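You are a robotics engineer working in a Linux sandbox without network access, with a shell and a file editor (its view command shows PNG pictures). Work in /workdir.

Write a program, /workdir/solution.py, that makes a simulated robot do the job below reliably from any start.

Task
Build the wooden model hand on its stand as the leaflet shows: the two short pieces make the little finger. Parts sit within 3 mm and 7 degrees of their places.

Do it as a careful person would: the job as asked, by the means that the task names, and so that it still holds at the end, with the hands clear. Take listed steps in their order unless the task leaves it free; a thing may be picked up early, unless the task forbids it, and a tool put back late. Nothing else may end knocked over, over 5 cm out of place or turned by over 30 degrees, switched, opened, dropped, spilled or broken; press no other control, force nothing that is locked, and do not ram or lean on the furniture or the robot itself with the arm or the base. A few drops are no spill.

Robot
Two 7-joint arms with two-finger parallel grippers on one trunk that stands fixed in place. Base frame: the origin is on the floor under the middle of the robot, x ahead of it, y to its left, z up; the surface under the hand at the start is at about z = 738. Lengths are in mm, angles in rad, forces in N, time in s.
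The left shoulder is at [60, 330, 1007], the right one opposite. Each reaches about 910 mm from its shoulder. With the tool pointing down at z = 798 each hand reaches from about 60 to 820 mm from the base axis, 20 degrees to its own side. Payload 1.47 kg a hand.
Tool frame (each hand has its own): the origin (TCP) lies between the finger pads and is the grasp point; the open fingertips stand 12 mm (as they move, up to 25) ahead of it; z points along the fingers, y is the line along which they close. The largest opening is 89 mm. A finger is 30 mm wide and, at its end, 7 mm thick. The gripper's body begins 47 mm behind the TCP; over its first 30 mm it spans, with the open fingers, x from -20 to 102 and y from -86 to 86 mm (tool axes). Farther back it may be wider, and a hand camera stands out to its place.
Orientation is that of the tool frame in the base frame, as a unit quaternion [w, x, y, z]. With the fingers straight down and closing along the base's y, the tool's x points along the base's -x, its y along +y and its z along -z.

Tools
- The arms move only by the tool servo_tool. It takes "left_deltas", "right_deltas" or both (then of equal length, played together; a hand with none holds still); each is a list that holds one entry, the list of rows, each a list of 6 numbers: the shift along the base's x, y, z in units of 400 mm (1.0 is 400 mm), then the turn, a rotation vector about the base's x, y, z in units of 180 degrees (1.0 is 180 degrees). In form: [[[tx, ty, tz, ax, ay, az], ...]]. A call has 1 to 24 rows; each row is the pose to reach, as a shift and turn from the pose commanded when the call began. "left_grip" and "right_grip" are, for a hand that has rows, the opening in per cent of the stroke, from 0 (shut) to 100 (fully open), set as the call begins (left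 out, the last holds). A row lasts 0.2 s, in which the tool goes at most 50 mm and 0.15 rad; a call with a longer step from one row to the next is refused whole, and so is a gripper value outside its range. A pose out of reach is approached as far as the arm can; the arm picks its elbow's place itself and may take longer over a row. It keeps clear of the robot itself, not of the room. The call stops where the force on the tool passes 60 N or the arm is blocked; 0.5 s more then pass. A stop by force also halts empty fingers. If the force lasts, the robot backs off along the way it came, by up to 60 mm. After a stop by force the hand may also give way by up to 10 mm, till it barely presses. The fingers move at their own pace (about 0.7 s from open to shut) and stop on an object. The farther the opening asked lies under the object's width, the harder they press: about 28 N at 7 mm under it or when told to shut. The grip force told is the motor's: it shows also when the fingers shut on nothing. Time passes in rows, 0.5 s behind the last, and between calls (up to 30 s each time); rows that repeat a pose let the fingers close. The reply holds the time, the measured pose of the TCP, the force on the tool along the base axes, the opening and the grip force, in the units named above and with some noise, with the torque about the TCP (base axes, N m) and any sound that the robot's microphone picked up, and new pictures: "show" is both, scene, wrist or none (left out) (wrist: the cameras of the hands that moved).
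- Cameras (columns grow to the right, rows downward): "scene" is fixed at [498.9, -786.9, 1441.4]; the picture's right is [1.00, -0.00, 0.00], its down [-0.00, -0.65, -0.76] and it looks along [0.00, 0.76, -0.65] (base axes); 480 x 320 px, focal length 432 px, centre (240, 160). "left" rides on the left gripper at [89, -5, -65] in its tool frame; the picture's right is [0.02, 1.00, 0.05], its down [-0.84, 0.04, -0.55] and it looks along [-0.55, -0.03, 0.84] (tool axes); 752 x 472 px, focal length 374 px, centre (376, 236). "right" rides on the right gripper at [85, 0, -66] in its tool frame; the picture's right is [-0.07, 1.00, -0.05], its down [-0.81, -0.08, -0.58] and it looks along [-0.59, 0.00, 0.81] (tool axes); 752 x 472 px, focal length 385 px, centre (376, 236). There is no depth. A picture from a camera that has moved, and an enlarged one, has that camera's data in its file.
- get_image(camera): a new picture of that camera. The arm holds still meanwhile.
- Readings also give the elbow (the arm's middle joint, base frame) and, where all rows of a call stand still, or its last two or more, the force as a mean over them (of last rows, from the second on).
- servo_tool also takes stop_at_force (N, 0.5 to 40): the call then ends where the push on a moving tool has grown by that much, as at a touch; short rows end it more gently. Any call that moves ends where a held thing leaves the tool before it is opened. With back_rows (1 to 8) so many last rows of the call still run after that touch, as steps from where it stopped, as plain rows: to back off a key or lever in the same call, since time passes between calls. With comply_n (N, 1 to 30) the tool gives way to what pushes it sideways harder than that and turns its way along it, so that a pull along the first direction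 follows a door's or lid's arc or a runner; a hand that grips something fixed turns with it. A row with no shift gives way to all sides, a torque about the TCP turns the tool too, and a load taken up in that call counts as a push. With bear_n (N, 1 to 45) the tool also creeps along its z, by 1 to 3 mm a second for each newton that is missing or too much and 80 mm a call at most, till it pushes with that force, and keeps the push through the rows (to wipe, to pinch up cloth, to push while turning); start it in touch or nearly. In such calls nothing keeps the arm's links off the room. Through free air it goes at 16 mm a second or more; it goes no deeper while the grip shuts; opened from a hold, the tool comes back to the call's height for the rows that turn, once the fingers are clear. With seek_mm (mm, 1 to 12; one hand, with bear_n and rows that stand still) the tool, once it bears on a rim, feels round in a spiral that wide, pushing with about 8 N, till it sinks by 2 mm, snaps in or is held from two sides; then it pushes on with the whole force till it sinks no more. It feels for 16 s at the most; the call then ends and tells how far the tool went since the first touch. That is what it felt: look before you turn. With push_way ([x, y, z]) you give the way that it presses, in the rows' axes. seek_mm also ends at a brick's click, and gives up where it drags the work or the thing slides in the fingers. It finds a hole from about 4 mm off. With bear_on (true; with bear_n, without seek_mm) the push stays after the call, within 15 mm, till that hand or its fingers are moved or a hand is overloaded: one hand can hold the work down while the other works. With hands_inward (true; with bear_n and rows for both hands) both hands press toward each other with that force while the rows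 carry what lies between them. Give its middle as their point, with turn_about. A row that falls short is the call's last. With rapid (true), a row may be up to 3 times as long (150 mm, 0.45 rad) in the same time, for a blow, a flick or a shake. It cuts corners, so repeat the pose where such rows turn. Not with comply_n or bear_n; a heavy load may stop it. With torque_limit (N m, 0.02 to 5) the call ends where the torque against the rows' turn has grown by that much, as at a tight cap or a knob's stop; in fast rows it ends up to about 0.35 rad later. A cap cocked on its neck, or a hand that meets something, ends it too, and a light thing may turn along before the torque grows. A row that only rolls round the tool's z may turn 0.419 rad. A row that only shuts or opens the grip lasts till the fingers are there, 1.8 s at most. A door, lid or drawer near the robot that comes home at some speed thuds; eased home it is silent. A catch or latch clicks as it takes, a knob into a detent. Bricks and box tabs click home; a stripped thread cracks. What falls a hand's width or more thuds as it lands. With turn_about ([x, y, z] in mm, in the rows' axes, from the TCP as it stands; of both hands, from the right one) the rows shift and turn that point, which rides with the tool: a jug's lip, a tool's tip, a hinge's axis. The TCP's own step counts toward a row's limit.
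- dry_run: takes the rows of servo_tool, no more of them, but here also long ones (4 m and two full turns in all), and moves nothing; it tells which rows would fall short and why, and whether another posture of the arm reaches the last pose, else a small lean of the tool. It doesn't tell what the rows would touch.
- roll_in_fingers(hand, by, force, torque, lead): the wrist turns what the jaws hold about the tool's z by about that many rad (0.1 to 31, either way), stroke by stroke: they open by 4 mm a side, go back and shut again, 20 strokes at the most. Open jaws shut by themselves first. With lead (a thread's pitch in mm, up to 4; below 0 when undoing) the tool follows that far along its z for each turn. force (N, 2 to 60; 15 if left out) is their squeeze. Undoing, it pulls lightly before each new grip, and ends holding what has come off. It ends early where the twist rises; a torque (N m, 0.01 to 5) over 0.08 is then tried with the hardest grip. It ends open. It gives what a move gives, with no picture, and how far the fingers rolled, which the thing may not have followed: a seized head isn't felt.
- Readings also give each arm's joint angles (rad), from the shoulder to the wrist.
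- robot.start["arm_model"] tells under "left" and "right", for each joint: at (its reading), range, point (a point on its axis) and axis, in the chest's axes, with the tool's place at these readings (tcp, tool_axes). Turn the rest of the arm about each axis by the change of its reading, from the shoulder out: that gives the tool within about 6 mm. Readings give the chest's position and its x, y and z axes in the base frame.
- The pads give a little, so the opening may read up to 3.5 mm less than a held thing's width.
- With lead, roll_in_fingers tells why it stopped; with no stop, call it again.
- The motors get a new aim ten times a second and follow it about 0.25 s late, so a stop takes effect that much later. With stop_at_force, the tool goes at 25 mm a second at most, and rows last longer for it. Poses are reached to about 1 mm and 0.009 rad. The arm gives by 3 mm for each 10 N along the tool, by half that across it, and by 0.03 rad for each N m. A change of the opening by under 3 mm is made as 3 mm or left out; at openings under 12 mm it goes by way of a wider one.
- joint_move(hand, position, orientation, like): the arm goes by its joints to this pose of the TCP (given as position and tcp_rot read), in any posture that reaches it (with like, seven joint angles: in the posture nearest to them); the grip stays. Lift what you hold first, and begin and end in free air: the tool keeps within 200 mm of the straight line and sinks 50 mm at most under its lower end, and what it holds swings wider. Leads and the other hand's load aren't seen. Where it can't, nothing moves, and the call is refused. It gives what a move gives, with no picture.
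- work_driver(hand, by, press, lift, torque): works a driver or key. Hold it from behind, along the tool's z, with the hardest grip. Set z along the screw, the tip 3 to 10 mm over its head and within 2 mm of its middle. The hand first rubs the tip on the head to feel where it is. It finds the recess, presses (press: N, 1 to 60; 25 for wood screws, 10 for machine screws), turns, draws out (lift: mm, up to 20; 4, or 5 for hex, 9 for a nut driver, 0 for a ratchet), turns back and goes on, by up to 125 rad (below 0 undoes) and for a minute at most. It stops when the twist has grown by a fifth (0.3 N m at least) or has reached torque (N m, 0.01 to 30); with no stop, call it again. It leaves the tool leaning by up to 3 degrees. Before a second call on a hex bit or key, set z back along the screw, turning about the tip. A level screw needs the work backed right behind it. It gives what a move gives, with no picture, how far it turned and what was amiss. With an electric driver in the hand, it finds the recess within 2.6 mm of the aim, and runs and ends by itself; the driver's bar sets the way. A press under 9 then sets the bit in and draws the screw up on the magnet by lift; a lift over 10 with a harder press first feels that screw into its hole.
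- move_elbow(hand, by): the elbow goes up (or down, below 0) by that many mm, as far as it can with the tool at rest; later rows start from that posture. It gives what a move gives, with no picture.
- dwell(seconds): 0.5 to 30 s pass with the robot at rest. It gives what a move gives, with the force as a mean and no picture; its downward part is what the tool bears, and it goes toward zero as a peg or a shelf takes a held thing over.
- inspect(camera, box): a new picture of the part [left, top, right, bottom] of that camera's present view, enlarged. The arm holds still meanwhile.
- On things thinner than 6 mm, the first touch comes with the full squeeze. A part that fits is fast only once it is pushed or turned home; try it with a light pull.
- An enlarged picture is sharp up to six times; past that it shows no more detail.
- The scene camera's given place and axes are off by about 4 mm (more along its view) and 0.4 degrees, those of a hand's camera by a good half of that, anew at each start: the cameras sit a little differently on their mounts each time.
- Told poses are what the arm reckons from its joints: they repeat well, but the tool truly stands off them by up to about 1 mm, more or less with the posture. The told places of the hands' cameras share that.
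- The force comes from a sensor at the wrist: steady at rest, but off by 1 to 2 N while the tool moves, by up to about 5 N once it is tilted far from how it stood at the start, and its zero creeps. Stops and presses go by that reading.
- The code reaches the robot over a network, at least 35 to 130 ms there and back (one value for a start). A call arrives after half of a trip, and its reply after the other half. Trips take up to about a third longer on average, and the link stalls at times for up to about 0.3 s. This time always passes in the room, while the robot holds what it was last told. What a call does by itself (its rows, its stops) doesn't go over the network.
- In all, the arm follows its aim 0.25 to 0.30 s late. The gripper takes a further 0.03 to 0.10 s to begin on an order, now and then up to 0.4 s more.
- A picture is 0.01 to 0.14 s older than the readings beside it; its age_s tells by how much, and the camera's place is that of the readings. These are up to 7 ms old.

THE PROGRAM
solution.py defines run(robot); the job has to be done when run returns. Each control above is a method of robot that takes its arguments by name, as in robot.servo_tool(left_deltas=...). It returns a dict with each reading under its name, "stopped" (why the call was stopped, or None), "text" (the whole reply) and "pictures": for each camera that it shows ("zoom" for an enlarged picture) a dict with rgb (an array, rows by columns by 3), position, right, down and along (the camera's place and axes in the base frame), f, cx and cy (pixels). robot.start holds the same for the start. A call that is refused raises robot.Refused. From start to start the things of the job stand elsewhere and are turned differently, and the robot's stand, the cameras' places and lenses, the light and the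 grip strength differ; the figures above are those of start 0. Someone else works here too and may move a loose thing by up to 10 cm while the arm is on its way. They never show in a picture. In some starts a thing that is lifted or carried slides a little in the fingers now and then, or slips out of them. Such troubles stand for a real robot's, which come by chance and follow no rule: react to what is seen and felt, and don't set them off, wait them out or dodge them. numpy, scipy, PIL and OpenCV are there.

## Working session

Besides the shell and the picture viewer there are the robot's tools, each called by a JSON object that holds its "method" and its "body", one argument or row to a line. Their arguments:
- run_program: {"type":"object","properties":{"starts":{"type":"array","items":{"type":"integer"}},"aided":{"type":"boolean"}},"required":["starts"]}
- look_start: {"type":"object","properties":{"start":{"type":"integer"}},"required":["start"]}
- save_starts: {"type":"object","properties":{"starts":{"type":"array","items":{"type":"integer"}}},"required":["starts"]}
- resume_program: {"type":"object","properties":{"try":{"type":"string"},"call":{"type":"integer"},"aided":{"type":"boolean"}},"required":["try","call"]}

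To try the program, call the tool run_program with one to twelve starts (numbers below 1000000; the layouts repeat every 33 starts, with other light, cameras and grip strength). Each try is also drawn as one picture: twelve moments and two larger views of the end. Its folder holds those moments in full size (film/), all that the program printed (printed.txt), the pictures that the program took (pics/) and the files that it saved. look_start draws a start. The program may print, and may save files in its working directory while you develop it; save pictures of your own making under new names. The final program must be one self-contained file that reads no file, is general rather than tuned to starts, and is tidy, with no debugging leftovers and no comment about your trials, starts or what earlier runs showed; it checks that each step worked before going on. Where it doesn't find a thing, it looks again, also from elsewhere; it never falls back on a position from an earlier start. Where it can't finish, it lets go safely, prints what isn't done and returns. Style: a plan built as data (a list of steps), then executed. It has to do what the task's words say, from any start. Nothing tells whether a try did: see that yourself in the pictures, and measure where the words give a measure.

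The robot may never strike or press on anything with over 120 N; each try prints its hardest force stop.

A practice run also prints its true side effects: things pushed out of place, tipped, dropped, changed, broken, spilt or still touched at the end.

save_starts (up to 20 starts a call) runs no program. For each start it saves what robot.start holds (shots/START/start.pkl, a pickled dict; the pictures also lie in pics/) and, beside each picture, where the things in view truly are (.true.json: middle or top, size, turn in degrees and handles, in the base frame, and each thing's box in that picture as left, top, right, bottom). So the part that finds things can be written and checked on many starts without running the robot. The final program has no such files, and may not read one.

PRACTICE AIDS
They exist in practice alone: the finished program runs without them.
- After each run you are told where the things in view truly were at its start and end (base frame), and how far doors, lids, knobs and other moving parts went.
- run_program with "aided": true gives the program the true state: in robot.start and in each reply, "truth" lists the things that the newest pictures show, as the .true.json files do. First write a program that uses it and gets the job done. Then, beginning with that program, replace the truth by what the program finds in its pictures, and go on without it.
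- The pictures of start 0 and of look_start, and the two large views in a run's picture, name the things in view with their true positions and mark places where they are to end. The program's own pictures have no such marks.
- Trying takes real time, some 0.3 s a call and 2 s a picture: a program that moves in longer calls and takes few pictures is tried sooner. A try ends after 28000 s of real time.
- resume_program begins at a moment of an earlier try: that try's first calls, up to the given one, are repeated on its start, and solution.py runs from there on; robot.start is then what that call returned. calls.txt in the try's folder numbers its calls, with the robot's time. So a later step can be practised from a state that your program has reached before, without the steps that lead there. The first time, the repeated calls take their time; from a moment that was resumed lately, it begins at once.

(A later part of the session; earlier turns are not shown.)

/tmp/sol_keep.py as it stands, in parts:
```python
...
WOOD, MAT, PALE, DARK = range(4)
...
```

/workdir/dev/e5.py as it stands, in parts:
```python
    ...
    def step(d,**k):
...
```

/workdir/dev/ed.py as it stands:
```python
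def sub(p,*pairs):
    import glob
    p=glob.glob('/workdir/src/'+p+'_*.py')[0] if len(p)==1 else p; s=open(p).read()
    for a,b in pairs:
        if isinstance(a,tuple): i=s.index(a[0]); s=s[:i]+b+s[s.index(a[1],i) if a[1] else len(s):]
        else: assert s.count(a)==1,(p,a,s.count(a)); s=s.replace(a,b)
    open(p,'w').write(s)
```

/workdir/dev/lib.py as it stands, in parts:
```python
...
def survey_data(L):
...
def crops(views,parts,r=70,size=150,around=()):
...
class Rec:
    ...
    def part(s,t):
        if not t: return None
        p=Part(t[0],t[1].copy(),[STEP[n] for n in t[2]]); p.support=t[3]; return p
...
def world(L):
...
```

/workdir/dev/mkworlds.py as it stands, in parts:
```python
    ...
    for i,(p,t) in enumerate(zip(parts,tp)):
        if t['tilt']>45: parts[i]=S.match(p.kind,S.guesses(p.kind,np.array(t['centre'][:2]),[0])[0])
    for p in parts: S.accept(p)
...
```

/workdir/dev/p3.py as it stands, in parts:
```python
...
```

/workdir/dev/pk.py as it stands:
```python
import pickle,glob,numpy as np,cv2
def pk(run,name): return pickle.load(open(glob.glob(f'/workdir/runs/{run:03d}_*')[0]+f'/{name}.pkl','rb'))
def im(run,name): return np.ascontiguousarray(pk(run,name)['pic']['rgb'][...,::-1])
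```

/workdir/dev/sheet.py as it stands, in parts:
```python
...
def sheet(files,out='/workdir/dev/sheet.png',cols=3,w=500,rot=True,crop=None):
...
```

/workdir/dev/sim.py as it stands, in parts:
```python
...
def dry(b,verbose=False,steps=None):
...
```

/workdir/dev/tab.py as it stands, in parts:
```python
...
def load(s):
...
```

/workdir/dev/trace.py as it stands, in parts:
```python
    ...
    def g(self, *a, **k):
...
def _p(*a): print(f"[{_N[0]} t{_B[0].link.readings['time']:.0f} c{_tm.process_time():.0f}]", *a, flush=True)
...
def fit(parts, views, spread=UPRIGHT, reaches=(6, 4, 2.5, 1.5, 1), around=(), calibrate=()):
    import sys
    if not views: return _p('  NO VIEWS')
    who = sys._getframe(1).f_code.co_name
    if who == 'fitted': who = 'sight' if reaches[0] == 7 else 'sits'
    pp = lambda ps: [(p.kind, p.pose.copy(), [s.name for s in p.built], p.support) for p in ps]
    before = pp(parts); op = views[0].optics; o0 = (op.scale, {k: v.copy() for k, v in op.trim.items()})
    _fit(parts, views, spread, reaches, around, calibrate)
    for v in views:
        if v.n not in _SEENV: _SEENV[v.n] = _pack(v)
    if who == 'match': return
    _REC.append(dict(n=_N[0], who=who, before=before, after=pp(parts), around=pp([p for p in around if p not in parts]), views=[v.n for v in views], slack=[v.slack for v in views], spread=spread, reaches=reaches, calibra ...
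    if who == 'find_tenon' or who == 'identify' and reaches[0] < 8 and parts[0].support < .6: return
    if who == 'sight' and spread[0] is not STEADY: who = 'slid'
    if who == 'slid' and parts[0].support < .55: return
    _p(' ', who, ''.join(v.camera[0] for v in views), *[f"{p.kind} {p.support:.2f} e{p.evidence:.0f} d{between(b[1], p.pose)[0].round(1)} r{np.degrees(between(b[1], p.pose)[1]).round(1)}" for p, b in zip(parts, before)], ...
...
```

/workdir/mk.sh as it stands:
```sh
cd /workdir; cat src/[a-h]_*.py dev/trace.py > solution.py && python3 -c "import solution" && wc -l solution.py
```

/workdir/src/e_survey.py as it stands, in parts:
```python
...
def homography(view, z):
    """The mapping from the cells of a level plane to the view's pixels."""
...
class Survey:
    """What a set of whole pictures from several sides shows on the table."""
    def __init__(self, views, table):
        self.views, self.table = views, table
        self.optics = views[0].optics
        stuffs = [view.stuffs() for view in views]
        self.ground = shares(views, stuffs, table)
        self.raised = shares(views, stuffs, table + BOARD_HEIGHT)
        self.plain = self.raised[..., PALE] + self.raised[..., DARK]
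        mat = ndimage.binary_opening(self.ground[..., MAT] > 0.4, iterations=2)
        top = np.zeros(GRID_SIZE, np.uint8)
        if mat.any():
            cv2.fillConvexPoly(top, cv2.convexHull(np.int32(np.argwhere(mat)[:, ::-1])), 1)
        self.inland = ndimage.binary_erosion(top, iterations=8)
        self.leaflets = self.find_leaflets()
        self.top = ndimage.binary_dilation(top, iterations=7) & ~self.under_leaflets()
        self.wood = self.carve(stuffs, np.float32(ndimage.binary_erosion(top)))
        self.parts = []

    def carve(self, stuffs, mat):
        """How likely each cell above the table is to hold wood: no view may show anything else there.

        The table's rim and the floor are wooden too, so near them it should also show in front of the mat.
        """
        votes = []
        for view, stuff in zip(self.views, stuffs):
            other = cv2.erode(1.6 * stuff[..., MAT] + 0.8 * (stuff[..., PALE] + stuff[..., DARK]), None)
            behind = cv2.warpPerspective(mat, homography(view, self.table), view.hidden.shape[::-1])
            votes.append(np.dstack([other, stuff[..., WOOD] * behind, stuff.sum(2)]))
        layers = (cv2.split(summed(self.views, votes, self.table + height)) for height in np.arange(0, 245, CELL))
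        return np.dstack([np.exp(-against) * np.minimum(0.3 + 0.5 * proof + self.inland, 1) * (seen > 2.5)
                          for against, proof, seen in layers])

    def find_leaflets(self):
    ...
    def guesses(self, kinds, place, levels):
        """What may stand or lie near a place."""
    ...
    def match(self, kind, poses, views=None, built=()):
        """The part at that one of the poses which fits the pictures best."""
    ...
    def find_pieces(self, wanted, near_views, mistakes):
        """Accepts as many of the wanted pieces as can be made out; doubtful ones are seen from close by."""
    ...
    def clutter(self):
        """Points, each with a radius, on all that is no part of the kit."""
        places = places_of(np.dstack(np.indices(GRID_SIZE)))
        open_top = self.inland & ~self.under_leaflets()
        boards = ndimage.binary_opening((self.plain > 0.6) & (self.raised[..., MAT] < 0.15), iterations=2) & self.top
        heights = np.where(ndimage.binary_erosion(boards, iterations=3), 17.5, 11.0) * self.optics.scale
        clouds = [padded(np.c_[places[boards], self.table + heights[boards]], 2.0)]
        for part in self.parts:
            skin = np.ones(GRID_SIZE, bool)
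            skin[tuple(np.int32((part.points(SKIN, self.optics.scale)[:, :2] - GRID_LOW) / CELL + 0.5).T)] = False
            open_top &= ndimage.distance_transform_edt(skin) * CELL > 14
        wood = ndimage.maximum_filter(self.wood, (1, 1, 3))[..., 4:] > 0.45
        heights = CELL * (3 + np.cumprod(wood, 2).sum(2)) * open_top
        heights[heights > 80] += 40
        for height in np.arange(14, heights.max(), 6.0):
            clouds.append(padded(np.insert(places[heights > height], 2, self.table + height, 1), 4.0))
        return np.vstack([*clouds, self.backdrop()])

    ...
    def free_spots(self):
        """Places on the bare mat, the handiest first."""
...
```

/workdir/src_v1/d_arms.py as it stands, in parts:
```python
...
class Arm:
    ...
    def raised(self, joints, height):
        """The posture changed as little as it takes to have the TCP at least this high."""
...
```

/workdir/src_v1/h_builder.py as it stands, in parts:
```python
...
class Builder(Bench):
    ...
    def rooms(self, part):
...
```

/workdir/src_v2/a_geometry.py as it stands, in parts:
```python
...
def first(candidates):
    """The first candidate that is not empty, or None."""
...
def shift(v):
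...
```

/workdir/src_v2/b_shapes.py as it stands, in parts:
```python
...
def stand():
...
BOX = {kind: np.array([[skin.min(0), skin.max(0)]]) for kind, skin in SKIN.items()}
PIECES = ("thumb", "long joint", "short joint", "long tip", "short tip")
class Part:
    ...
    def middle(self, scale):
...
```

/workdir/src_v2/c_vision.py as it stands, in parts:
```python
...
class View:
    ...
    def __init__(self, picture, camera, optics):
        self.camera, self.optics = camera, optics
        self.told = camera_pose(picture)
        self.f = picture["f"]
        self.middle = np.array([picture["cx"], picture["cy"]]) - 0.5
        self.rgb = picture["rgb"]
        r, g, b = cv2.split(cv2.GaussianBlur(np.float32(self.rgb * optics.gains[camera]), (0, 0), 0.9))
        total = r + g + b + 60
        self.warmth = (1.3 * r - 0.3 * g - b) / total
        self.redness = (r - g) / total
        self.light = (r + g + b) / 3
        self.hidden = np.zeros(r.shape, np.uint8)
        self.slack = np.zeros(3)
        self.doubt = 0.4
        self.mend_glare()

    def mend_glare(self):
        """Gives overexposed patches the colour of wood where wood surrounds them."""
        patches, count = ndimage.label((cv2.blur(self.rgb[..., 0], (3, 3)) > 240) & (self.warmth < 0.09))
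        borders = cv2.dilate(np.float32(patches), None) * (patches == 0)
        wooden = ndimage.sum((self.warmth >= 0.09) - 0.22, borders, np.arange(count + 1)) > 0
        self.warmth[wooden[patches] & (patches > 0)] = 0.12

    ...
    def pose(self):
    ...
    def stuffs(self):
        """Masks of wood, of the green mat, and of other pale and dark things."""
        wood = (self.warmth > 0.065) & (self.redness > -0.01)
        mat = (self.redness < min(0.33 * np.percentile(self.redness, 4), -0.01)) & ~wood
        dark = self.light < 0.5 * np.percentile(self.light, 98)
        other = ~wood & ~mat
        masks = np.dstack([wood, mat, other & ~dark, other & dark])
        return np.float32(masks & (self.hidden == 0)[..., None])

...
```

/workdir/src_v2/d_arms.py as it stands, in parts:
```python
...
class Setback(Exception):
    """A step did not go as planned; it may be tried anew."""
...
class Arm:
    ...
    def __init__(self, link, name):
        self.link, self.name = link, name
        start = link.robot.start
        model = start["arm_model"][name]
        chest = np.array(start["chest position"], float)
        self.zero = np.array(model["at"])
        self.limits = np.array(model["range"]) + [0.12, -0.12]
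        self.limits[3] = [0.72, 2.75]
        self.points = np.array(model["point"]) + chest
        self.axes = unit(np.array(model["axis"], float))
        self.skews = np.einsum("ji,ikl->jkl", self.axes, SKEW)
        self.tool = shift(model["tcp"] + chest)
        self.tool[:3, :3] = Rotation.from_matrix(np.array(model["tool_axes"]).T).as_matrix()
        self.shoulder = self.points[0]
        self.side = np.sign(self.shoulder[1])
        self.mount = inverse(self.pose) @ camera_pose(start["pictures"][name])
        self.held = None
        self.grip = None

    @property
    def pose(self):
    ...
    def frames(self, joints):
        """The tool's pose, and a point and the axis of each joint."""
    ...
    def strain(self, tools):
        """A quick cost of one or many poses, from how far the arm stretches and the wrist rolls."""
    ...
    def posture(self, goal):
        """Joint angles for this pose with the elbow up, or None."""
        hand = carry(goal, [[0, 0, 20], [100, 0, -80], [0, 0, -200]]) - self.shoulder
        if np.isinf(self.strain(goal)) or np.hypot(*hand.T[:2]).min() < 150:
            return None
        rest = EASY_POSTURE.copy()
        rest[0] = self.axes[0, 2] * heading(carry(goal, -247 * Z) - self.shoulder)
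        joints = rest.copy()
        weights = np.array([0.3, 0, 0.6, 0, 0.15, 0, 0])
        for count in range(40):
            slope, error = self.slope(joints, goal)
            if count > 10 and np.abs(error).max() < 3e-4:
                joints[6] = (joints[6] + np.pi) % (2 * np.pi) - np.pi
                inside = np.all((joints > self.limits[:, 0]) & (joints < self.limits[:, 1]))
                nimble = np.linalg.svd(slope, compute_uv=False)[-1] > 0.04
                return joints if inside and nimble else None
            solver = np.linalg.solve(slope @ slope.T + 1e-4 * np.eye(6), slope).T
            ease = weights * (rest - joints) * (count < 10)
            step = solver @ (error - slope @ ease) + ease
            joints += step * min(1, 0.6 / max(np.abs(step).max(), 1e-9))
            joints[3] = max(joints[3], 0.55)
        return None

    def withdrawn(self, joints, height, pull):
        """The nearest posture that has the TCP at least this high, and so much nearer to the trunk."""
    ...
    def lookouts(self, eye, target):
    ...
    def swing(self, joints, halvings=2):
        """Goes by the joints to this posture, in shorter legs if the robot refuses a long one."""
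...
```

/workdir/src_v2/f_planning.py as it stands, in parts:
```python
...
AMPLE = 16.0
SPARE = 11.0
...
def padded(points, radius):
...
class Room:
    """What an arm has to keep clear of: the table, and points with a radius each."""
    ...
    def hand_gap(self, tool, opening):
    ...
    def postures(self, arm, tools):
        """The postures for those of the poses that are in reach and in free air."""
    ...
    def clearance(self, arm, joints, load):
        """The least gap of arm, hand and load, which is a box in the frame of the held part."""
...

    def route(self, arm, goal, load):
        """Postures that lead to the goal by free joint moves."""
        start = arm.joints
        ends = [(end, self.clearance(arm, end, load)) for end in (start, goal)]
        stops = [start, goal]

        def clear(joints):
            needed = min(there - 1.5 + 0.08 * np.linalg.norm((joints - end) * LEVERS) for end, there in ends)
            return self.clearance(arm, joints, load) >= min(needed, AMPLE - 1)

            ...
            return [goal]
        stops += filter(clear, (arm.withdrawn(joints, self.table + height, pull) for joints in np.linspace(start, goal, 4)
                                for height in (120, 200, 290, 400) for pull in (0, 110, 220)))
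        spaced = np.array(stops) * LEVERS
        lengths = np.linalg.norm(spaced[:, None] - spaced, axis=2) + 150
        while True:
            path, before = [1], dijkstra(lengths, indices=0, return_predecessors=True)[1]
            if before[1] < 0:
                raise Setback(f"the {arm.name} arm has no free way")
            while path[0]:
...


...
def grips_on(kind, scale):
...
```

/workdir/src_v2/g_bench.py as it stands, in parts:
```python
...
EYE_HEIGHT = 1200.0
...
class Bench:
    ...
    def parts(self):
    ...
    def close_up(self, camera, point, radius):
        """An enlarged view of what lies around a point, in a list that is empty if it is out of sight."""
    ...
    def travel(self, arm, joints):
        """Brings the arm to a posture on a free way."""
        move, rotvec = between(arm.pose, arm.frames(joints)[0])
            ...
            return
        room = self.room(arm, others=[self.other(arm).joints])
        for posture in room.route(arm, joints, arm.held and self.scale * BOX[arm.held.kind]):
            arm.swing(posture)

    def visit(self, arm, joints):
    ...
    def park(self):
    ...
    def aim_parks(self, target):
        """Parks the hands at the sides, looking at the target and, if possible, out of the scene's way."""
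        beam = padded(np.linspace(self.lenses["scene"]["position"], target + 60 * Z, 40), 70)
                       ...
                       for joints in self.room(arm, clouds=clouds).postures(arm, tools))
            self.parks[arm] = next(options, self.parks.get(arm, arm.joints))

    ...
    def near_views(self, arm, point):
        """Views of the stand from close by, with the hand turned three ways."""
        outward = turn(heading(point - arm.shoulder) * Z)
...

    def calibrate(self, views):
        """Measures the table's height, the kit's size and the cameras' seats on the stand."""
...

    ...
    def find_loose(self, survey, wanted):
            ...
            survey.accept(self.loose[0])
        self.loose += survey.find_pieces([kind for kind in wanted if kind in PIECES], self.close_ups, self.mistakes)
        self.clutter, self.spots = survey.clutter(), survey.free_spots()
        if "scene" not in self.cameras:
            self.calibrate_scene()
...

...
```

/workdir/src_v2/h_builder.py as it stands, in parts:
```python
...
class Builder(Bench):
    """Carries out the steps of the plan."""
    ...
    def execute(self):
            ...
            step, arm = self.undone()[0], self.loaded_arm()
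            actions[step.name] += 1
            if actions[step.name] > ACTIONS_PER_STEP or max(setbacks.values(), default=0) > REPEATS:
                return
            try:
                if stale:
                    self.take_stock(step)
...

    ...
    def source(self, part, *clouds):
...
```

View /workdir/dev/sheet.png

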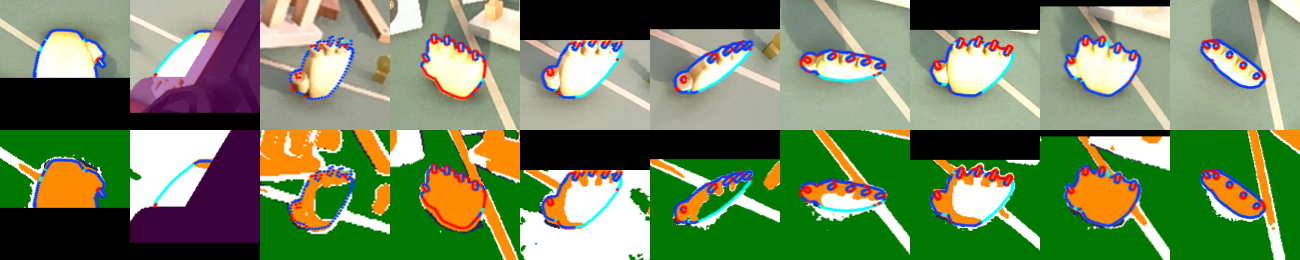

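```bash
cd /workdir && python3 - <<'E'
import sys; sys.path.insert(0,'dev')
from ed import sub
sub('c',
('''        self.hidden = np.zeros(r.shape, np.uint8)
''','''        self.glare = cv2.blur(self.rgb[..., 0], (3, 3)) > 240
        self.hidden = np.zeros(r.shape, np.uint8)
'''),
('ndimage.label((cv2.blur(self.rgb[..., 0], (3, 3)) > 240) & (self.warmth < 0.09))','ndimage.label(self.glare & (self.warmth < 0.09))'),
('-0.01)) & ~wood\n','-0.01)) & ~wood & ~self.glare\n'))
sub('e',
('''        self.wood = self.carve(stuffs, np.float32(ndimage.binary_erosion(top)))
''','''        self.boards = ndimage.binary_opening((self.plain > 0.6) & (self.raised[..., MAT] < 0.15), iterations=2)
        self.wood = self.carve(stuffs, ndimage.binary_erosion(top))
'''),
(('''        The table's rim and the floor''','        layers = (cv2.split'),'''        The table's rim and the floor are wooden too, so near them it should also show in front of the mat.
        What glares in front of the bare mat may be wood.
        """
        bare = mat & ~ndimage.binary_dilation(ndimage.binary_erosion(self.boards, iterations=5), iterations=9)
        votes = []
        for view, stuff in zip(self.views, stuffs):
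            on_mat, on_bare = (cv2.warpPerspective(np.float32(mask), homography(view, self.table), view.hidden.shape[::-1])
                               for mask in (mat, bare))
            other = (1.6 * stuff[..., MAT] + 0.8 * (stuff[..., PALE] + stuff[..., DARK])) * (1 - view.glare * on_bare)
            votes.append(np.dstack([cv2.erode(other, None), stuff[..., WOOD] * on_mat, stuff.sum(2)]))
'''),
('''        boards = ndimage.binary_opening((self.plain > 0.6) & (self.raised[..., MAT] < 0.15), iterations=2) & self.top
''','''        boards = self.boards & self.top
'''))
E
python3 dev/p3.py | head -4; (python3 dev/t5.py $(seq 0 2 32) > /tmp/a.txt 2>&1 &  python3 dev/t5.py $(seq 1 2 32) > /tmp/b.txt 2>&1; wait); sort -n /tmp/a.txt /tmp/b.txt
```

```text
[ 816.13 -188.16  736.98] 0.6510983777519087 [0.69]
[ 816. -188.] [0.6800000071525574, 0.46000000834465027, 0.4699999988079071, 0.44999998807907104, 0.47999998927116394] 0.99
[ 936. -284.] [0.47999998927116394, 0.550000011920929, 0.550000011920929, 0.5199999809265137, 0.5400000214576721] 0.32
[ 940. -224.] [0.38999998569488525, 0.44999998807907104, 0.44999998807907104, 0.46000000834465027, 0.47999998927116394] 0.28
0 9/9  s 1.29/0 p 1.32/0 low [] margin 0.19 phantom 0.96/0.63 [ 776. -581.] t30
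1 9/9  s 1.28/0 p 1.20/0 low ['1.00/0.78', '0.95/0.75'] margin 0.20 phantom 0.92/0.56 [ 837. -568.] t63
2 9/9  s 1.31/0 p 1.33/0 low [] margin 0.14 phantom 0.88/0.58 [ 586. -527.] t34
3 9/9  s 1.28/0 p 1.00/0 low ['0.97/0.73'] margin 0.19 phantom 0.96/0.59 [ 877. -452.] t46
4 9/9  s 1.28/0 p 1.19/0 low [] margin 0.12 phantom 0.94/0.65 [ 793. -518.] t29
5 9/9  s 1.25/0 p 1.29/1 low ['1.04/0.80'] margin 0.18 phantom 0.89/0.47 [ 894. -293.] t30
6 9/9  s 1.32/0 p 1.34/0 low [] margin 0.27 phantom 0.87/0.60 [ 996. -152.] t20
7 9/9  s 1.30/0 p 1.25/1 low [] margin 0.18 phantom 0.90/0.52 [895. -22.] t31
8 9/9  s 1.32/0 p 1.15/0 low [] margin 0.24 phantom 0.97/0.58 [ 766. -317.] t24
9 9/9  s 1.25/0 p 1.30/0 low [] margin 0.26 phantom 0.83/0.49 [802. 321.] t20
10 9/9  s 1.27/0 p 1.31/0 low [] margin 0.19 phantom 1.00/0.64 [ 935. -274.] t22
11 9/9  s 1.34/0 p 1.25/0 low [] margin 0.24 phantom 0.97/0.65 [ 832. -269.] t20
12 9/9  s 1.24/0 p 1.29/0 low [] margin 0.09 phantom 0.90/0.55 [ 436. -540.] t29
13 9/9  s 1.30/0 p 1.28/0 low [] margin 0.19 phantom 0.89/0.56 [ 872. -466.] t27
14 9/9  s 1.33/0 p 1.33/0 low [] margin 0.25 phantom 0.86/0.58 [ 870. -520.] t24
15 9/9  s 1.31/0 p 1.30/0 low [] margin 0.19 phantom 0.94/0.59 [ 818. -517.] t27
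16 9/9  s 1.32/0 p 1.26/0 low [] margin 0.20 phantom 0.88/0.53 [919. -44.] t14
17 9/9  s 1.30/0 p 1.35/0 low [] margin 0.23 phantom 1.00/0.65 [ 443. -546.] t23
18 9/9  s 1.29/0 p 1.24/0 low [] margin 0.19 phantom 1.09/0.71 [ 693. -306.] t29
19 9/9  s 1.32/0 p 1.20/0 low [] margin 0.20 phantom 0.87/0.53 [ 927. -475.] t24
20 9/9  s 1.30/0 p 1.31/0 low ['0.85/0.75'] margin 0.20 phantom 1.02/0.69 [1010.    6.] t38
21 9/9  s 1.30/0 p 1.36/0 low ['1.07/0.79', '1.07/0.77', '1.07/0.77', '1.04/0.74'] margin 0.13 phantom 0.89/0.60 [ 979. -248.] t67
22 9/9  s 1.29/0 p 1.28/0 low [] margin 0.29 phantom 0.94/0.65 [ 927. -353.] t21
23 9/9  s 1.26/0 p 1.23/0 low [] margin 0.18 phantom 0.94/0.49 [ 764. -323.] t34
24 9/9  s 1.31/0 p 1.27/0 low ['1.08/0.77'] margin 0.17 phantom 0.91/0.53 [ 963. -220.] t37
25 9/9  s 1.33/0 p 1.34/0 low [] margin 0.22 phantom 0.93/0.63 [ 998. -384.] t26
26 9/9  s 1.28/0 p 1.36/0 low [] margin 0.23 phantom 0.68/0.30 [ 968. -270.] t15
27 9/9  s 1.28/0 p 1.28/0 low [] margin 0.20 phantom 0.88/0.50 [918. 274.] t31
28 9/9  s 1.25/0 p 1.26/0 low [] margin 0.21 phantom 0.96/0.67 [ 951. -480.] t25
29 9/9  s 1.23/0 p 1.22/0 low [] margin 0.14 phantom 1.06/0.69 [ 736. -234.] t31
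30 9/9  s 1.30/0 p 1.33/0 low [] margin 0.21 phantom 0.94/0.61 [ 571. -499.] t27
31 9/9  s 1.17/0 p 1.16/0 low [] margin 0.19 phantom 0.83/0.46 [ 910. -122.] t17
32 9/9  s 1.30/0 p 1.19/0 low [] margin 0.16 phantom 0.92/0.60 [ 335. -546.] t23
```

```bash
cd /workdir && python3 - <<'E'
import sys; sys.path.insert(0,'dev')
from ed import sub
sub('g',
('''        """Views of the stand from close by, with the hand turned three ways."""''','''        """Views of a place from close by, with the hand turned three ways."""'''),
('''    def calibrate(self, views):''','''    def examine(self, point):
        """Near views of a place, by the nearest free hand."""
        arm = min(self.arms.values(), key=lambda arm: (bool(arm.held), np.linalg.norm(point - arm.shoulder)))
        return self.near_views(arm, point) + self.close_up(self.other(arm).name, point, 70)

    def calibrate(self, views):'''),
('''        self.loose += survey.find_pieces([kind for kind in wanted if kind in PIECES], self.close_ups, self.mistakes)
        self.clutter, self.spots = survey.clutter(), survey.free_spots()
''','''        self.clutter = survey.clutter()
        self.loose += survey.find_pieces([kind for kind in wanted if kind in PIECES], self.examine, self.mistakes)
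        self.clutter, self.spots = survey.clutter(), survey.free_spots()
        self.park()
'''))
sub('dev/mkworlds.py',("S.match(p.kind,S.guesses(p.kind,np.array(t['centre'][:2]),[0])[0])","max((S.match(p.kind,g.poses) for g in S.guesses([p.kind],np.array(t['centre'][:2]),[0])),key=merit)"))
sub('dev/trace.py',("    if who == 'match': return\n","    if who == 'match' and reaches[0] == 7: return\n"),
("    if who == 'find_tenon' or","    if who == 'match': return parts[0].support > .45 and _p('  near', ''.join(v.camera[0] for v in views), parts[0].kind, parts[0].middle(op.scale).round(), parts[0].upright, '%.2f' % parts[0].support)\n    if who == 'find_tenon' or"))
E
(python3 dev/mkworlds.py $(seq 0 2 32) > /tmp/a.txt 2>&1 &  python3 dev/mkworlds.py $(seq 1 2 32) > /tmp/b.txt 2>&1; wait); tail -c 300 /tmp/a.txt; echo
seq 0 32 | timeout 420 xargs -P2 -I{} sh -c 'timeout 150 python3 dev/sim.py {} || echo {} TIMEOUT' 2>&1 | cut -c1-200
```

```text
11 9396 7 0.96 | 6 11 7981 7 1.0 | 8 11 8871 7 0.94 | 10 11 7687 7 0.98 | 12 11 11714 7 0.96 | 14 11 12763 7 1.07 | 16 11 5823 7 0.95 | 18 11 10006 7 0.96 | 20 11 12645 7 0.98 | 22 11 8776 7 1.06 | 24 11 7626 7 0.97 | 26 11 5360 7 1.08 | 28 11 11922 7 0.97 | 30 11 18790 7 0.98 | 32 11 9403 7 0.99 | 
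0 ok   12s j26 r0/1.7 r0/0.3 r0/0.3 r0/0.7 r0/0.7 r0/1.6 r20/0.3 r20/0.7 r20/1.0 r0/0.9
2 ok   21s j34 l40/0.8 r20/0.1 r40/0.5 l40/1.8 l20/2.1 l20/2.9 r20/0.5 l40/1.7 l20/1.7 r60/5.6
1 ok   58s j35 r20p/8.2 r40/0.4 r20/0.5 r0/0.8 r20/1.5 l40/3.6 r20/0.5 l20/1.3 r20/1.6 l0/1.5
3 ok   27s j38 r20p/7.3 l40/0.4 l20/0.5 l20/1.2 r20/1.9 l20/6.2 l75_/3.6 r0/1.1 r0/1.2 r40/2.7
5 ok   13s j32 l40/0.7 r60/1.0 l40/1.6 l60/2.0 l40/1.9 l20/4.2 r60/1.3 l60/1.8 l40/1.8 l40/2.3
6 ok   44s j30 r60/4.4 l40/1.2 l20/0.2 l20/0.7 l0/1.7 l0/1.5 l0/0.1 l0/0.4 l20/0.9 l0/0.8
7 ok   18s j37 l60/2.9 r40/0.4 l0/0.1 l0/0.8 l20/1.6 l0/2.4 l20/0.1 l0/0.6 l20/1.1 l0/1.7
4 ok   94s j32 r20/0.7 r0/0.4 r0/0.5 r0/1.1 r40/3.2 r20/3.6 r20/0.3 r0/0.8 r0/1.4 r0/1.2
8 ok   16s j29 r20/1.2 r20/0.6 r40/0.8 r0/1.3 r0/1.5 l20/3.5 r20/0.4 r0/1.5 r0/1.5 r0/1.7
10 ok   25s j33 l40/0.9 r40/0.8 r40/1.1 l0/1.4 l0/1.5 l0/2.7 l20/1.0 l0/1.4 l40/1.7 l0/1.6
9 ok   34s j34 l60/2.2 l40/0.7 l0/0.3 l20/1.2 l20/2.7 l0/1.4 l0/0.3 l20/1.1 l20/2.4 l60_/4.0>REST l0/0.8
ring finger's tip: no grip on the long tip is in reach
12 FAIL 9s j17 r0/0.7 r0/0.4 r0/0.4 r0/0.9 r20/1.7 r0/2.7 r0/0.3 r0/0.8
11 ok   24s j25 r40/4.8 r20/0.2 r20/0.2 r20/0.8 r0/1.4 r0/3.5 r20/0.1 r20/0.9 r20/1.0 r0/2.0
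13 ok   28s j38 r20/1.0 l20/0.1 l40/0.5 r40/1.7 r20/1.7 r60/4.2 l40/0.4 r40/1.6 r40/1.6 r40/3.1
14 ok   25s j32 r20/0.7 r20/0.1 r0/0.5 r0/1.0 r40/2.1 r0/1.5 r0/0.4 r0/0.8 r0/0.6 r0/0.8
15 ok   37s j37 r20/0.7 r40/0.6 l40/0.5 r0/1.2 r60/4.3 r20/3.3 l20/0.5 r0/1.3 r0/1.2 r0/1.4
16 ok   29s j40 r60/2.8 r20/0.2 l40/0.6 r40/1.9 r40/4.7 l20/5.9 r40/0.3 r40/1.8 l60/2.7 l40/4.9
17 ok   18s j30 r0/0.8 r20/0.2 r0/0.7 l20/2.0 l20/2.4 r0/2.0 r20/0.3 l20/1.5 l20/1.5 r0/1.4
19 ok   18s j29 r60p/8.6 r40/0.4 r40/0.6 r0/1.6 r20/2.7 r0/2.7 r20/0.4 r20/2.1 r0/2.2 r0/2.9
20 ok   32s j35 l0/2.2 l40/0.3 r40/0.6 l0/1.3 l40/2.3 l20/4.3 r40/0.6 l0/1.2 l0/1.2 l0/1.6
18 ok   72s j28 r20/3.9 r20/0.1 r0/0.9 r0/1.3 r0/1.3 r0/2.5 l40/0.8 r0/1.2 r0/1.3 r20/2.6
22 ok   11s j33 r40p/7.1 l60/0.7 l20/0.9 l20/1.6 l0/1.4 r20/2.5 r40/1.0 l20/1.3 l20/1.5 l0/1.4
21 ok   23s j28 l0/1.0 l0/0.1 l0/0.3 l0/1.1 l0/1.6 l20/7.2 l0/0.1 l0/0.7 l20/1.1 l0/1.7
23 ok   9s j26 r60p/7.6 r60/0.8 r20/1.0 r0/1.6 r40/1.6 r0/2.0 r20/1.0 r20/1.4 r40/1.7 r0/1.4
25 ok   20s j33 r40/0.9 l40/0.5 l40/0.7 r40/1.9 r40/2.2 r20/4.2 l40/0.5 r40/1.6 r40/1.7 r20/1.9
26 ok   12s j34 r20/2.0 r60/0.8 r40/1.2 l40/1.6 r40/1.7 l40/3.2 r40/1.0 r40/1.6 l40/1.5 l20/1.7
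24 ok   46s j27 l40/0.5 l40/0.3 l0/0.9 l0/1.5 l20/2.1 l0/2.5 l0/1.0 l0/1.3 l20/1.7 l20/1.9
28 ok   22s j31 r20/1.9 r0/0.3 r20/0.5 r20/1.3 r20/3.3 r20/5.9 r40/0.4 r20/1.4 r20/2.3 l75/4.1
27 ok   31s j30 l20/2.1 l40/0.5 l0/0.9 l0/1.3 l0/1.3 l0/2.4 r40/0.9 l0/1.1 l40/1.8 l40/2.6
```

```bash
cd /workdir; (python3 dev/sim.py 29 30 31 32 > /tmp/a.txt 2>&1 &) ; cat > dev/g12.py <<'E'
import sys; sys.path.insert(0,'dev')
from lib import *
b=world(12); tip=[p for p in b.loose if not p.upright][0]; print(tip.pose,b.table)
views,T,arms=survey_data(12); S=Survey([v for v in views if v.camera!='scene'],b.table); m,back,right,half=S.leaflets[0]
print('back',(tip.middle(b.scale)[:2]-m)@back,'station',(tip.middle(b.scale)[:2]-m)@right+half,'axis.back',tip.pose[:2,2]@back)
b.loose=[tip]; src=b.source(tip)
for arm,room in src.rooms.items():
  o=[]
  for g in grips_on('long tip',b.scale):
    for pl in src.options:
        tool=pl.pose@g.tool; o.append((round(room.hand_gap(tool,g.width+SPARE),1),np.degrees(np.arccos(-g.tool[2,2])).round(),str(g.tool[:3,3]),str(tool[:3,2]),round(float(arm.strain(tool)),1),arm.posture(tool) is not None))
  for x in sorted(o,reverse=True)[:5]: print(arm.name,*x)
c=crops(views,[tip],110,200); cv2.imwrite('dev/sheet.png',np.vstack([np.hstack(c[:5]),np.hstack(c[5:10])]))
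E
python3 dev/g12.py
```

```text
[[ -0.18   0.03   0.98 597.63]
 [  0.98   0.     0.18  72.99]
 [  0.01   1.    -0.03 746.97]
 [  0.     0.     0.     1.  ]] 737.9332005900764
back -43.84965575187418 station 50.888696021315525 axis.back 0.9785688137940638
left -4.6 110.0 [-24.12   0.    19.96] [ 0.31  0.06 -0.95] 0.1 True
left -9.6 110.0 [-24.12   0.    25.13] [ 0.31  0.06 -0.95] 0.1 True
left -18.3 110.0 [-24.12   0.    34.54] [ 0.31  0.06 -0.95] 0.1 True
left -25.5 90.0 [-8.5  0.  27.7] [-0.03 -0.01 -1.  ] 0.9 True
left -25.6 90.0 [-8.5   0.   32.87] [-0.03 -0.01 -1.  ] 0.9 True
right -11.7 110.0 [-24.12   0.    25.13] [ 0.31  0.06 -0.95] 0.1 True
right -14.6 110.0 [-24.12   0.    19.96] [ 0.31  0.06 -0.95] 0.1 True
right -18.3 110.0 [-24.12   0.    34.54] [ 0.31  0.06 -0.95] 0.1 True
right -25.5 90.0 [-8.5  0.  27.7] [-0.03 -0.01 -1.  ] 2.5 True
right -25.6 90.0 [-8.5   0.   32.87] [-0.03 -0.01 -1.  ] 2.7 True
```

View /workdir/dev/sheet.png

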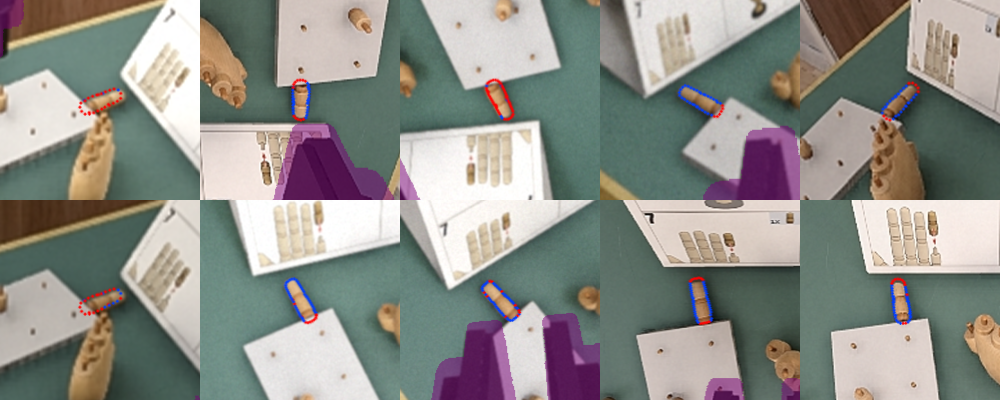

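```bash
cd /workdir && python3 - <<'E'
import sys; sys.path.insert(0,'dev')
from ed import sub
sub('f',
('''        line = np.abs(across - across.max() + overhang) < 0.6
        tool = shift([overhang - across.max(), 0, low - heights[line].min()]) @ tool
''','''        contact = across.max() - overhang if pitch > -0.5 else across.min() + overhang
        line = np.abs(across - contact) < 0.6
        tool = shift([-contact, 0, low - heights[line].min()]) @ tool
'''),
("[-110, -90, -75, -60, -40, 110]), (4.5,))","[-110, -90, -75, -60, -40, 110, 120]), (4.5,))"))
E
cat /tmp/a.txt; python3 dev/sim.py -v 12 | cut -c1-200 | tail -6
```

```text
long joint right [413.6   73.34 791.07] [ 0. -0. -1.] grip [ 3.5   0.   42.07] [ 0. -0. -1.] [0.26 0.03 0.62] [ 0.  0. -1.] 4.2
long joint right [501.59 187.5  781.64] [ 0.22  0.27 -0.94] grip [-0.65  0.   43.64] [ 0.34 -0.   -0.94] [0.56 0.02 1.1 ] [-0.11  0.32 -0.94] 6.0
short joint right [510.86 111.04 786.73] [ 0. -0. -1.] grip [ 7.    0.   37.73] [ 0. -0. -1.] [2.06 0.27 0.41] [ 0.  0. -1.] 7.2
long tip left [630.55  78.98 766.49] [-0.03 -0.01 -1.  ] grip [20.5   0.   32.87] [-1. -0. -0.] [1.65 1.46 1.96] [ 0.75 -0.66 -0.  ] 7.9
index finger's tip: the left arm has no free way
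12 FAIL 11s j15 r0/0.7 r0/0.4 r0/0.4 r0/0.9 r20/1.7 r0/2.7 l90_/5.1
```

```bash
cd /workdir && cat > dev/noway.py <<'E'
import sys; sys.path.insert(0,'dev')
from sim import *
import sim
r0=Room.route
def route(s,arm,goal,load):
    try: return r0(s,arm,goal,load)
    except Setback:
        print(arm.name,arm.joints,goal)
        for j in np.linspace(arm.joints,goal,9): T=arm.frames(j)[0]; print(T[:3,3],T[:3,2],round(s.clearance(arm,j,load)))
        for h in (200,290,400):
            for pull in (0,110):
                w=arm.withdrawn(goal,s.table+h,pull); print(h,pull,w,[round(s.clearance(arm,j,load),1).item() if s.clearance(arm,j,load)<16 else 16 for j in np.linspace(goal,w,6)])
        raise
Room.route=route
print(dry(world(int(sys.argv[1]))))
E
python3 dev/noway.py 12; cat /tmp/a.txt
```

```text
left [ 0.4   0.66  0.01  1.46  0.01  1.05 -2.56] [ 1.19 -0.01 -0.02  2.49 -2.59  0.99 -0.32]
[630.55  78.98 846.49] [-0.03 -0.01 -1.  ] 16
[607.23  88.62 853.29] [ 0.09  0.25 -0.96] 16
[594.4   89.65 872.86] [ 0.29  0.42 -0.86] 16
[585.82  76.   901.06] [ 0.52  0.48 -0.7 ] 16
[573.4   45.57 932.9 ] [ 0.75  0.41 -0.52] 8
[549.04   0.64 963.22] [ 0.91  0.22 -0.34] 16
[506.32 -52.48 987.37] [ 0.98 -0.05 -0.18] 16
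[ 442.05 -104.56 1001.75] [ 0.93 -0.36 -0.07] 6
[ 357.15 -145.19 1004.18] [ 0.75 -0.66 -0.  ] 10
200 0 [ 1.19 -0.01 -0.02  2.49 -2.59  0.99 -0.32] [10.2, 10.2, 10.2, 10.2, 10.2, 10.2]
200 110 [ 1.33 -0.23  0.12  2.74 -2.3   1.1  -0.44] [10.2, 16, 16, 9.5, -5.099999904632568, -15.399999618530273]
290 0 [ 1.18 -0.06 -0.03  2.48 -2.58  0.92 -0.37] [10.2, 6.1, 2.0, -1.9, -5.7, -9.4]
290 110 [ 1.32 -0.3   0.11  2.73 -2.28  1.03 -0.5 ] [10.2, 14.4, 16, 9.699999809265137, -5.199999809265137, -16.0]
400 0 [ 1.16 -0.25 -0.04  2.34 -2.44  0.65 -0.6 ] [10.2, -12.3, -31.3, -40.0, -38.6, -35.1]
400 110 [ 1.25 -0.53  0.1   2.6  -2.13  0.75 -0.8 ] [10.2, -4.5, -2.1, 13.100000381469727, -3.9000000953674316, -14.300000190734863]
index finger's tip: the left arm has no free way
FAIL 11s j15 r0/0.7 r0/0.4 r0/0.4 r0/0.9 r20/1.7 r0/2.7 l90_/5.1
29 ok   31s j33 r20/0.7 r40/0.6 r40/0.8 r0/1.2 l40/2.0 l0/3.2 r20/0.4 r0/1.3 r0/1.2 l0/1.6
30 ok   11s j26 r0/0.6 r0/0.3 r0/0.6 r0/1.0 l0/1.5 r0/1.7 r0/0.4 r0/0.6 r0/0.7 r0/1.1
31 ok   8s j28 l60p/8.3 l0/0.3 l20/0.6 l0/0.8 l0/0.8 l0/2.0 l20/0.4 l0/0.7 l0/0.7 l0/1.1
```

```bash
cd /workdir && python3 - <<'E'
import sys; sys.path.insert(0,'dev')
from ed import sub
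sub('f',
('''    def route(self, arm, goal, load):
        """Postures that lead to the goal by free joint moves."""''','''    def route(self, arm, goal, load, least):
        """Postures that lead to the goal by joint moves with at least this gap, or None."""'''),
('min(needed, AMPLE - 1)','min(needed, least)'),
('''                raise Setback(f"the {arm.name} arm has no free way")''','''                return None'''))
sub('d',
('''        self.grip = None
''','''        self.grip = None
        self.shunned = []
'''),
('''                return joints if inside and nimble else None
''','''                shunned = any(np.abs(joints - other).max() < 0.4 for other in self.shunned)
                return joints if inside and nimble and not shunned else None
'''))
sub('g',
('''        """Brings the arm to a posture on a free way."""''','''        """Brings the arm to a posture on a free way; a posture that it cannot get to is shunned for a while."""'''),
('''        for posture in room.route(arm, joints, arm.held and self.scale * BOX[arm.held.kind]):
            arm.swing(posture)
''','''        route = first(room.route(arm, joints, arm.held and self.scale * BOX[arm.held.kind], least) for least in (15, 6))
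        arm.shunned.append(joints)
        if not route:
            raise Setback(f"the {arm.name} arm has no free way")
        for posture in route:
            arm.swing(posture)
        arm.shunned.pop()
'''),
(('''        """Parks the hands at the sides''','''            self.parks[arm] = next('''),'''        """Parks the hands at the sides, looking at the target, clear of it and of the scene camera's view."""
        beam = padded(np.linspace(self.lenses["scene"]["position"], target + 60 * Z, 40), 70)
        above = padded(np.linspace(target, target + 500 * Z, 11), 170)
        for arm in self.arms.values():
            tools = [tool for x, y in ((430, 470), (340, 470), (400, 380), (580, 440), (360, 300))
                     for tool in arm.lookouts(np.array([x, 30 + y * arm.side, EYE_HEIGHT]), target)]
            options = (joints for clouds in ([above, beam], [above], [])
                       for joints in self.room(arm, clouds=clouds).postures(arm, tools))
'''))
sub('h',
('''            actions[step.name] += 1
''','''            actions[step.name] += 1
            if actions[step.name] == 1:
                for each in self.arms.values():
                    each.shunned.clear()
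'''))
E
cat > dev/parks.py <<'E'
import sys; sys.path.insert(0,'dev')
from lib import *
for L in range(33):
    b=world(L); t=b.stand.middle(b.scale); b.aim_parks(t); beam=Room(0,[padded(np.linspace(b.lenses["scene"]["position"], t + 60 * Z, 40), 70)])
    print(L,t[:2].round(),*[(a.frames(j)[0]@a.mount)[:2,3].round() for a,j in b.parks.items()],'' if beam.clearance(b.arms['right'],b.parks[b.arms['right']],None)>0 else 'BLOCKS',end=' | ')
E
python3 dev/parks.py; python3 dev/sim.py 12 32
```

```text
0 [ 641. -176.] [430. 500.] [ 430. -440.]  | 1 [582. -74.] [430. 500.] [ 430. -440.]  | 2 [665.  28.] [430. 500.] [ 430. -440.]  | 3 [626. -80.] [430. 500.] [ 430. -440.]  | 4 [586. -46.] [430. 500.] [ 430. -440.]  | 5 [769.  13.] [430. 500.] [ 430. -440.]  | 6 [613. 170.] [430. 500.] [ 430. -440.]  | 7 [624.  69.] [430. 500.] [ 430. -440.]  | 8 [ 661. -107.] [430. 500.] [ 430. -440.]  | 9 [596. 461.] [339. 458.] [ 430. -440.]  | 10 [621. 113.] [430. 500.] [ 430. -440.]  | 11 [630. -46.] [430. 500.] [ 430. -440.]  | 12 [ 362. -129.] [430. 500.] [ 430. -440.] BLOCKS | 13 [687. -68.] [430. 500.] [ 430. -440.]  | 14 [ 602. -104.] [430. 500.] [ 430. -440.]  | 15 [621. -80.] [430. 500.] [ 430. -440.]  | 16 [710.  64.] [430. 500.] [ 430. -440.]  | 17 [602.  -3.] [430. 500.] [ 430. -440.]  | 18 [ 516. -197.] [394. 483.] [ 430. -440.]  | 19 [ 710. -211.] [430. 500.] [ 430. -440.]  | 20 [606. 149.] [430. 500.] [ 430. -440.]  | 21 [654. 140.] [430. 500.] [ 430. -440.]  | 22 [650.  63.] [430. 500.] [ 430. -440.]  | 23 [ 666. -207.] [430. 500.] [ 430. -440.]  | 24 [620. 200.] [430. 500.] [ 430. -440.]  | 25 [700.   2.] [430. 500.] [ 430. -440.]  | 26 [700. -46.] [430. 500.] [ 430. -440.]  | 27 [575. 241.] [430. 500.] [ 430. -440.]  | 28 [ 715. -100.] [430. 500.] [ 430. -440.]  | 29 [586.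   6.] [430. 500.] [ 430. -440.]  | 30 [534. -98.] [430. 500.] [ 303. -425.]  | 31 [367. 166.] [430. 500.] [ 430. -440.]  | 32 [ 591. -113.] [430. 500.] [ 430. -440.]  | 12 ok   14s j29 r0/0.7 r0/0.4 r0/0.4 r0/0.9 l0/1.3 r0/2.7 l90_/5.1 r0/0.7 r0/0.8 r0/1.1
32 ok   10s j28 l40/0.6 r40/0.4 r0/0.9 r0/1.2 r40/1.7 r20/2.9 l40/0.9 r0/1.2 r0/1.2 r0/1.8
```

```bash
cd /workdir && cat dev/tourcheck.py; timeout 500 python3 dev/tourcheck.py 2>&1 | cut -c1-150 | tail -42; sh mk.sh
```

```text
__name__='x'; exec(open('/workdir/dev/sim.py').read())
TR=pickle.load(open('dev/worlds/truth.pkl','rb'))
for L in range(33):
    b=world(L); T=TR[L]; lf=T['leaflet']; y=np.radians(lf['yaw']); back=np.array([-np.sin(y),np.cos(y),0]); right=np.array([np.cos(y),np.sin(y),0]); foot=np.array(lf['centre'])-back*lf['size'][1]/2; foot[2]=b.table
    d=min([(t['centre']-foot)@back for n,t in T.items() if 'switch' in n or 'lever' in n],default=210)
    a_,u_=lattice([-900,0],[900,900],20).T; wall=foot+np.outer(a_,right)+d*back+np.outer(u_,Z)
    real=Room(b.table+lf['size'][2],[padded(wall+k*back,0) for k in (0,30,60)])
    b.stand=None; b.loose=[]; b.clutter=np.zeros((0,4)); b.table=EYE_HEIGHT-160; f=b.link.robot=Fake(b); b.picture=lambda n:n
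    worst=[]; jm=f.joint_move
    def j2(hand,position,orientation,like):
        a=b.arms[hand]; worst.append((round(min(min(real.hand_gap(a.frames(j)[0],14),real.arm_gap(a,j)) for j in np.linspace(a.joints,like,9)[1:])),len(worst),np.round(position).tolist())); return jm(hand,position,orientation,like)
    f.joint_move=j2; n=len(b.tour()); print(L,n,b.middle.round(),int(d),[w for w in worst if w[0]<15],end=' | ')
0 11 [ 629. -159.] 205 [] | 1 11 [596.   5.] 203 [] | 2 11 [569. -33.] 210 [] | 3 11 [633. -12.] 288 [] | 4 11 [570. -90.] 292 [] | 5 11 [740.  59.] 3
1985 solution.py
```

```bash
cd /workdir && python3 - <<'E'
import sys; sys.path.insert(0,'dev')
from ed import sub
sub('dev/tourcheck.py',("    b.stand=None;","    rb=_R(); rb.start=pickle.load(open(f'shots/{L}/start.pkl','rb')); b.fixtures=Builder(rb).fixtures\n    b.stand=None;"),("print(L,n,b.middle.round(),int(d),","print(L,n,"))
E
timeout 550 python3 dev/tourcheck.py 2>&1 | tail -c 1500
```

```text
0 11 [] | 1 11 [] | 2 11 [] | 3 11 [] | 4 11 [] | 5 11 [] | 6 11 [] | 7 11 [] | 8 11 [] | 9 11 [] | 10 11 [] | 11 11 [] | 12 11 [] | 13 11 [] | 14 11 [] | 15 11 [] | 16 11 [] | 17 11 [] | 18 11 [] | 19 11 [] | 20 11 [] | 21 11 [] | 22 11 [] | 23 11 [] | 24 11 [] | 25 11 [] | 26 11 [] | 27 11 [] | 28 11 [] | 29 11 [] | 30 11 [] | 31 11 [] | 32 11 [] | 
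```

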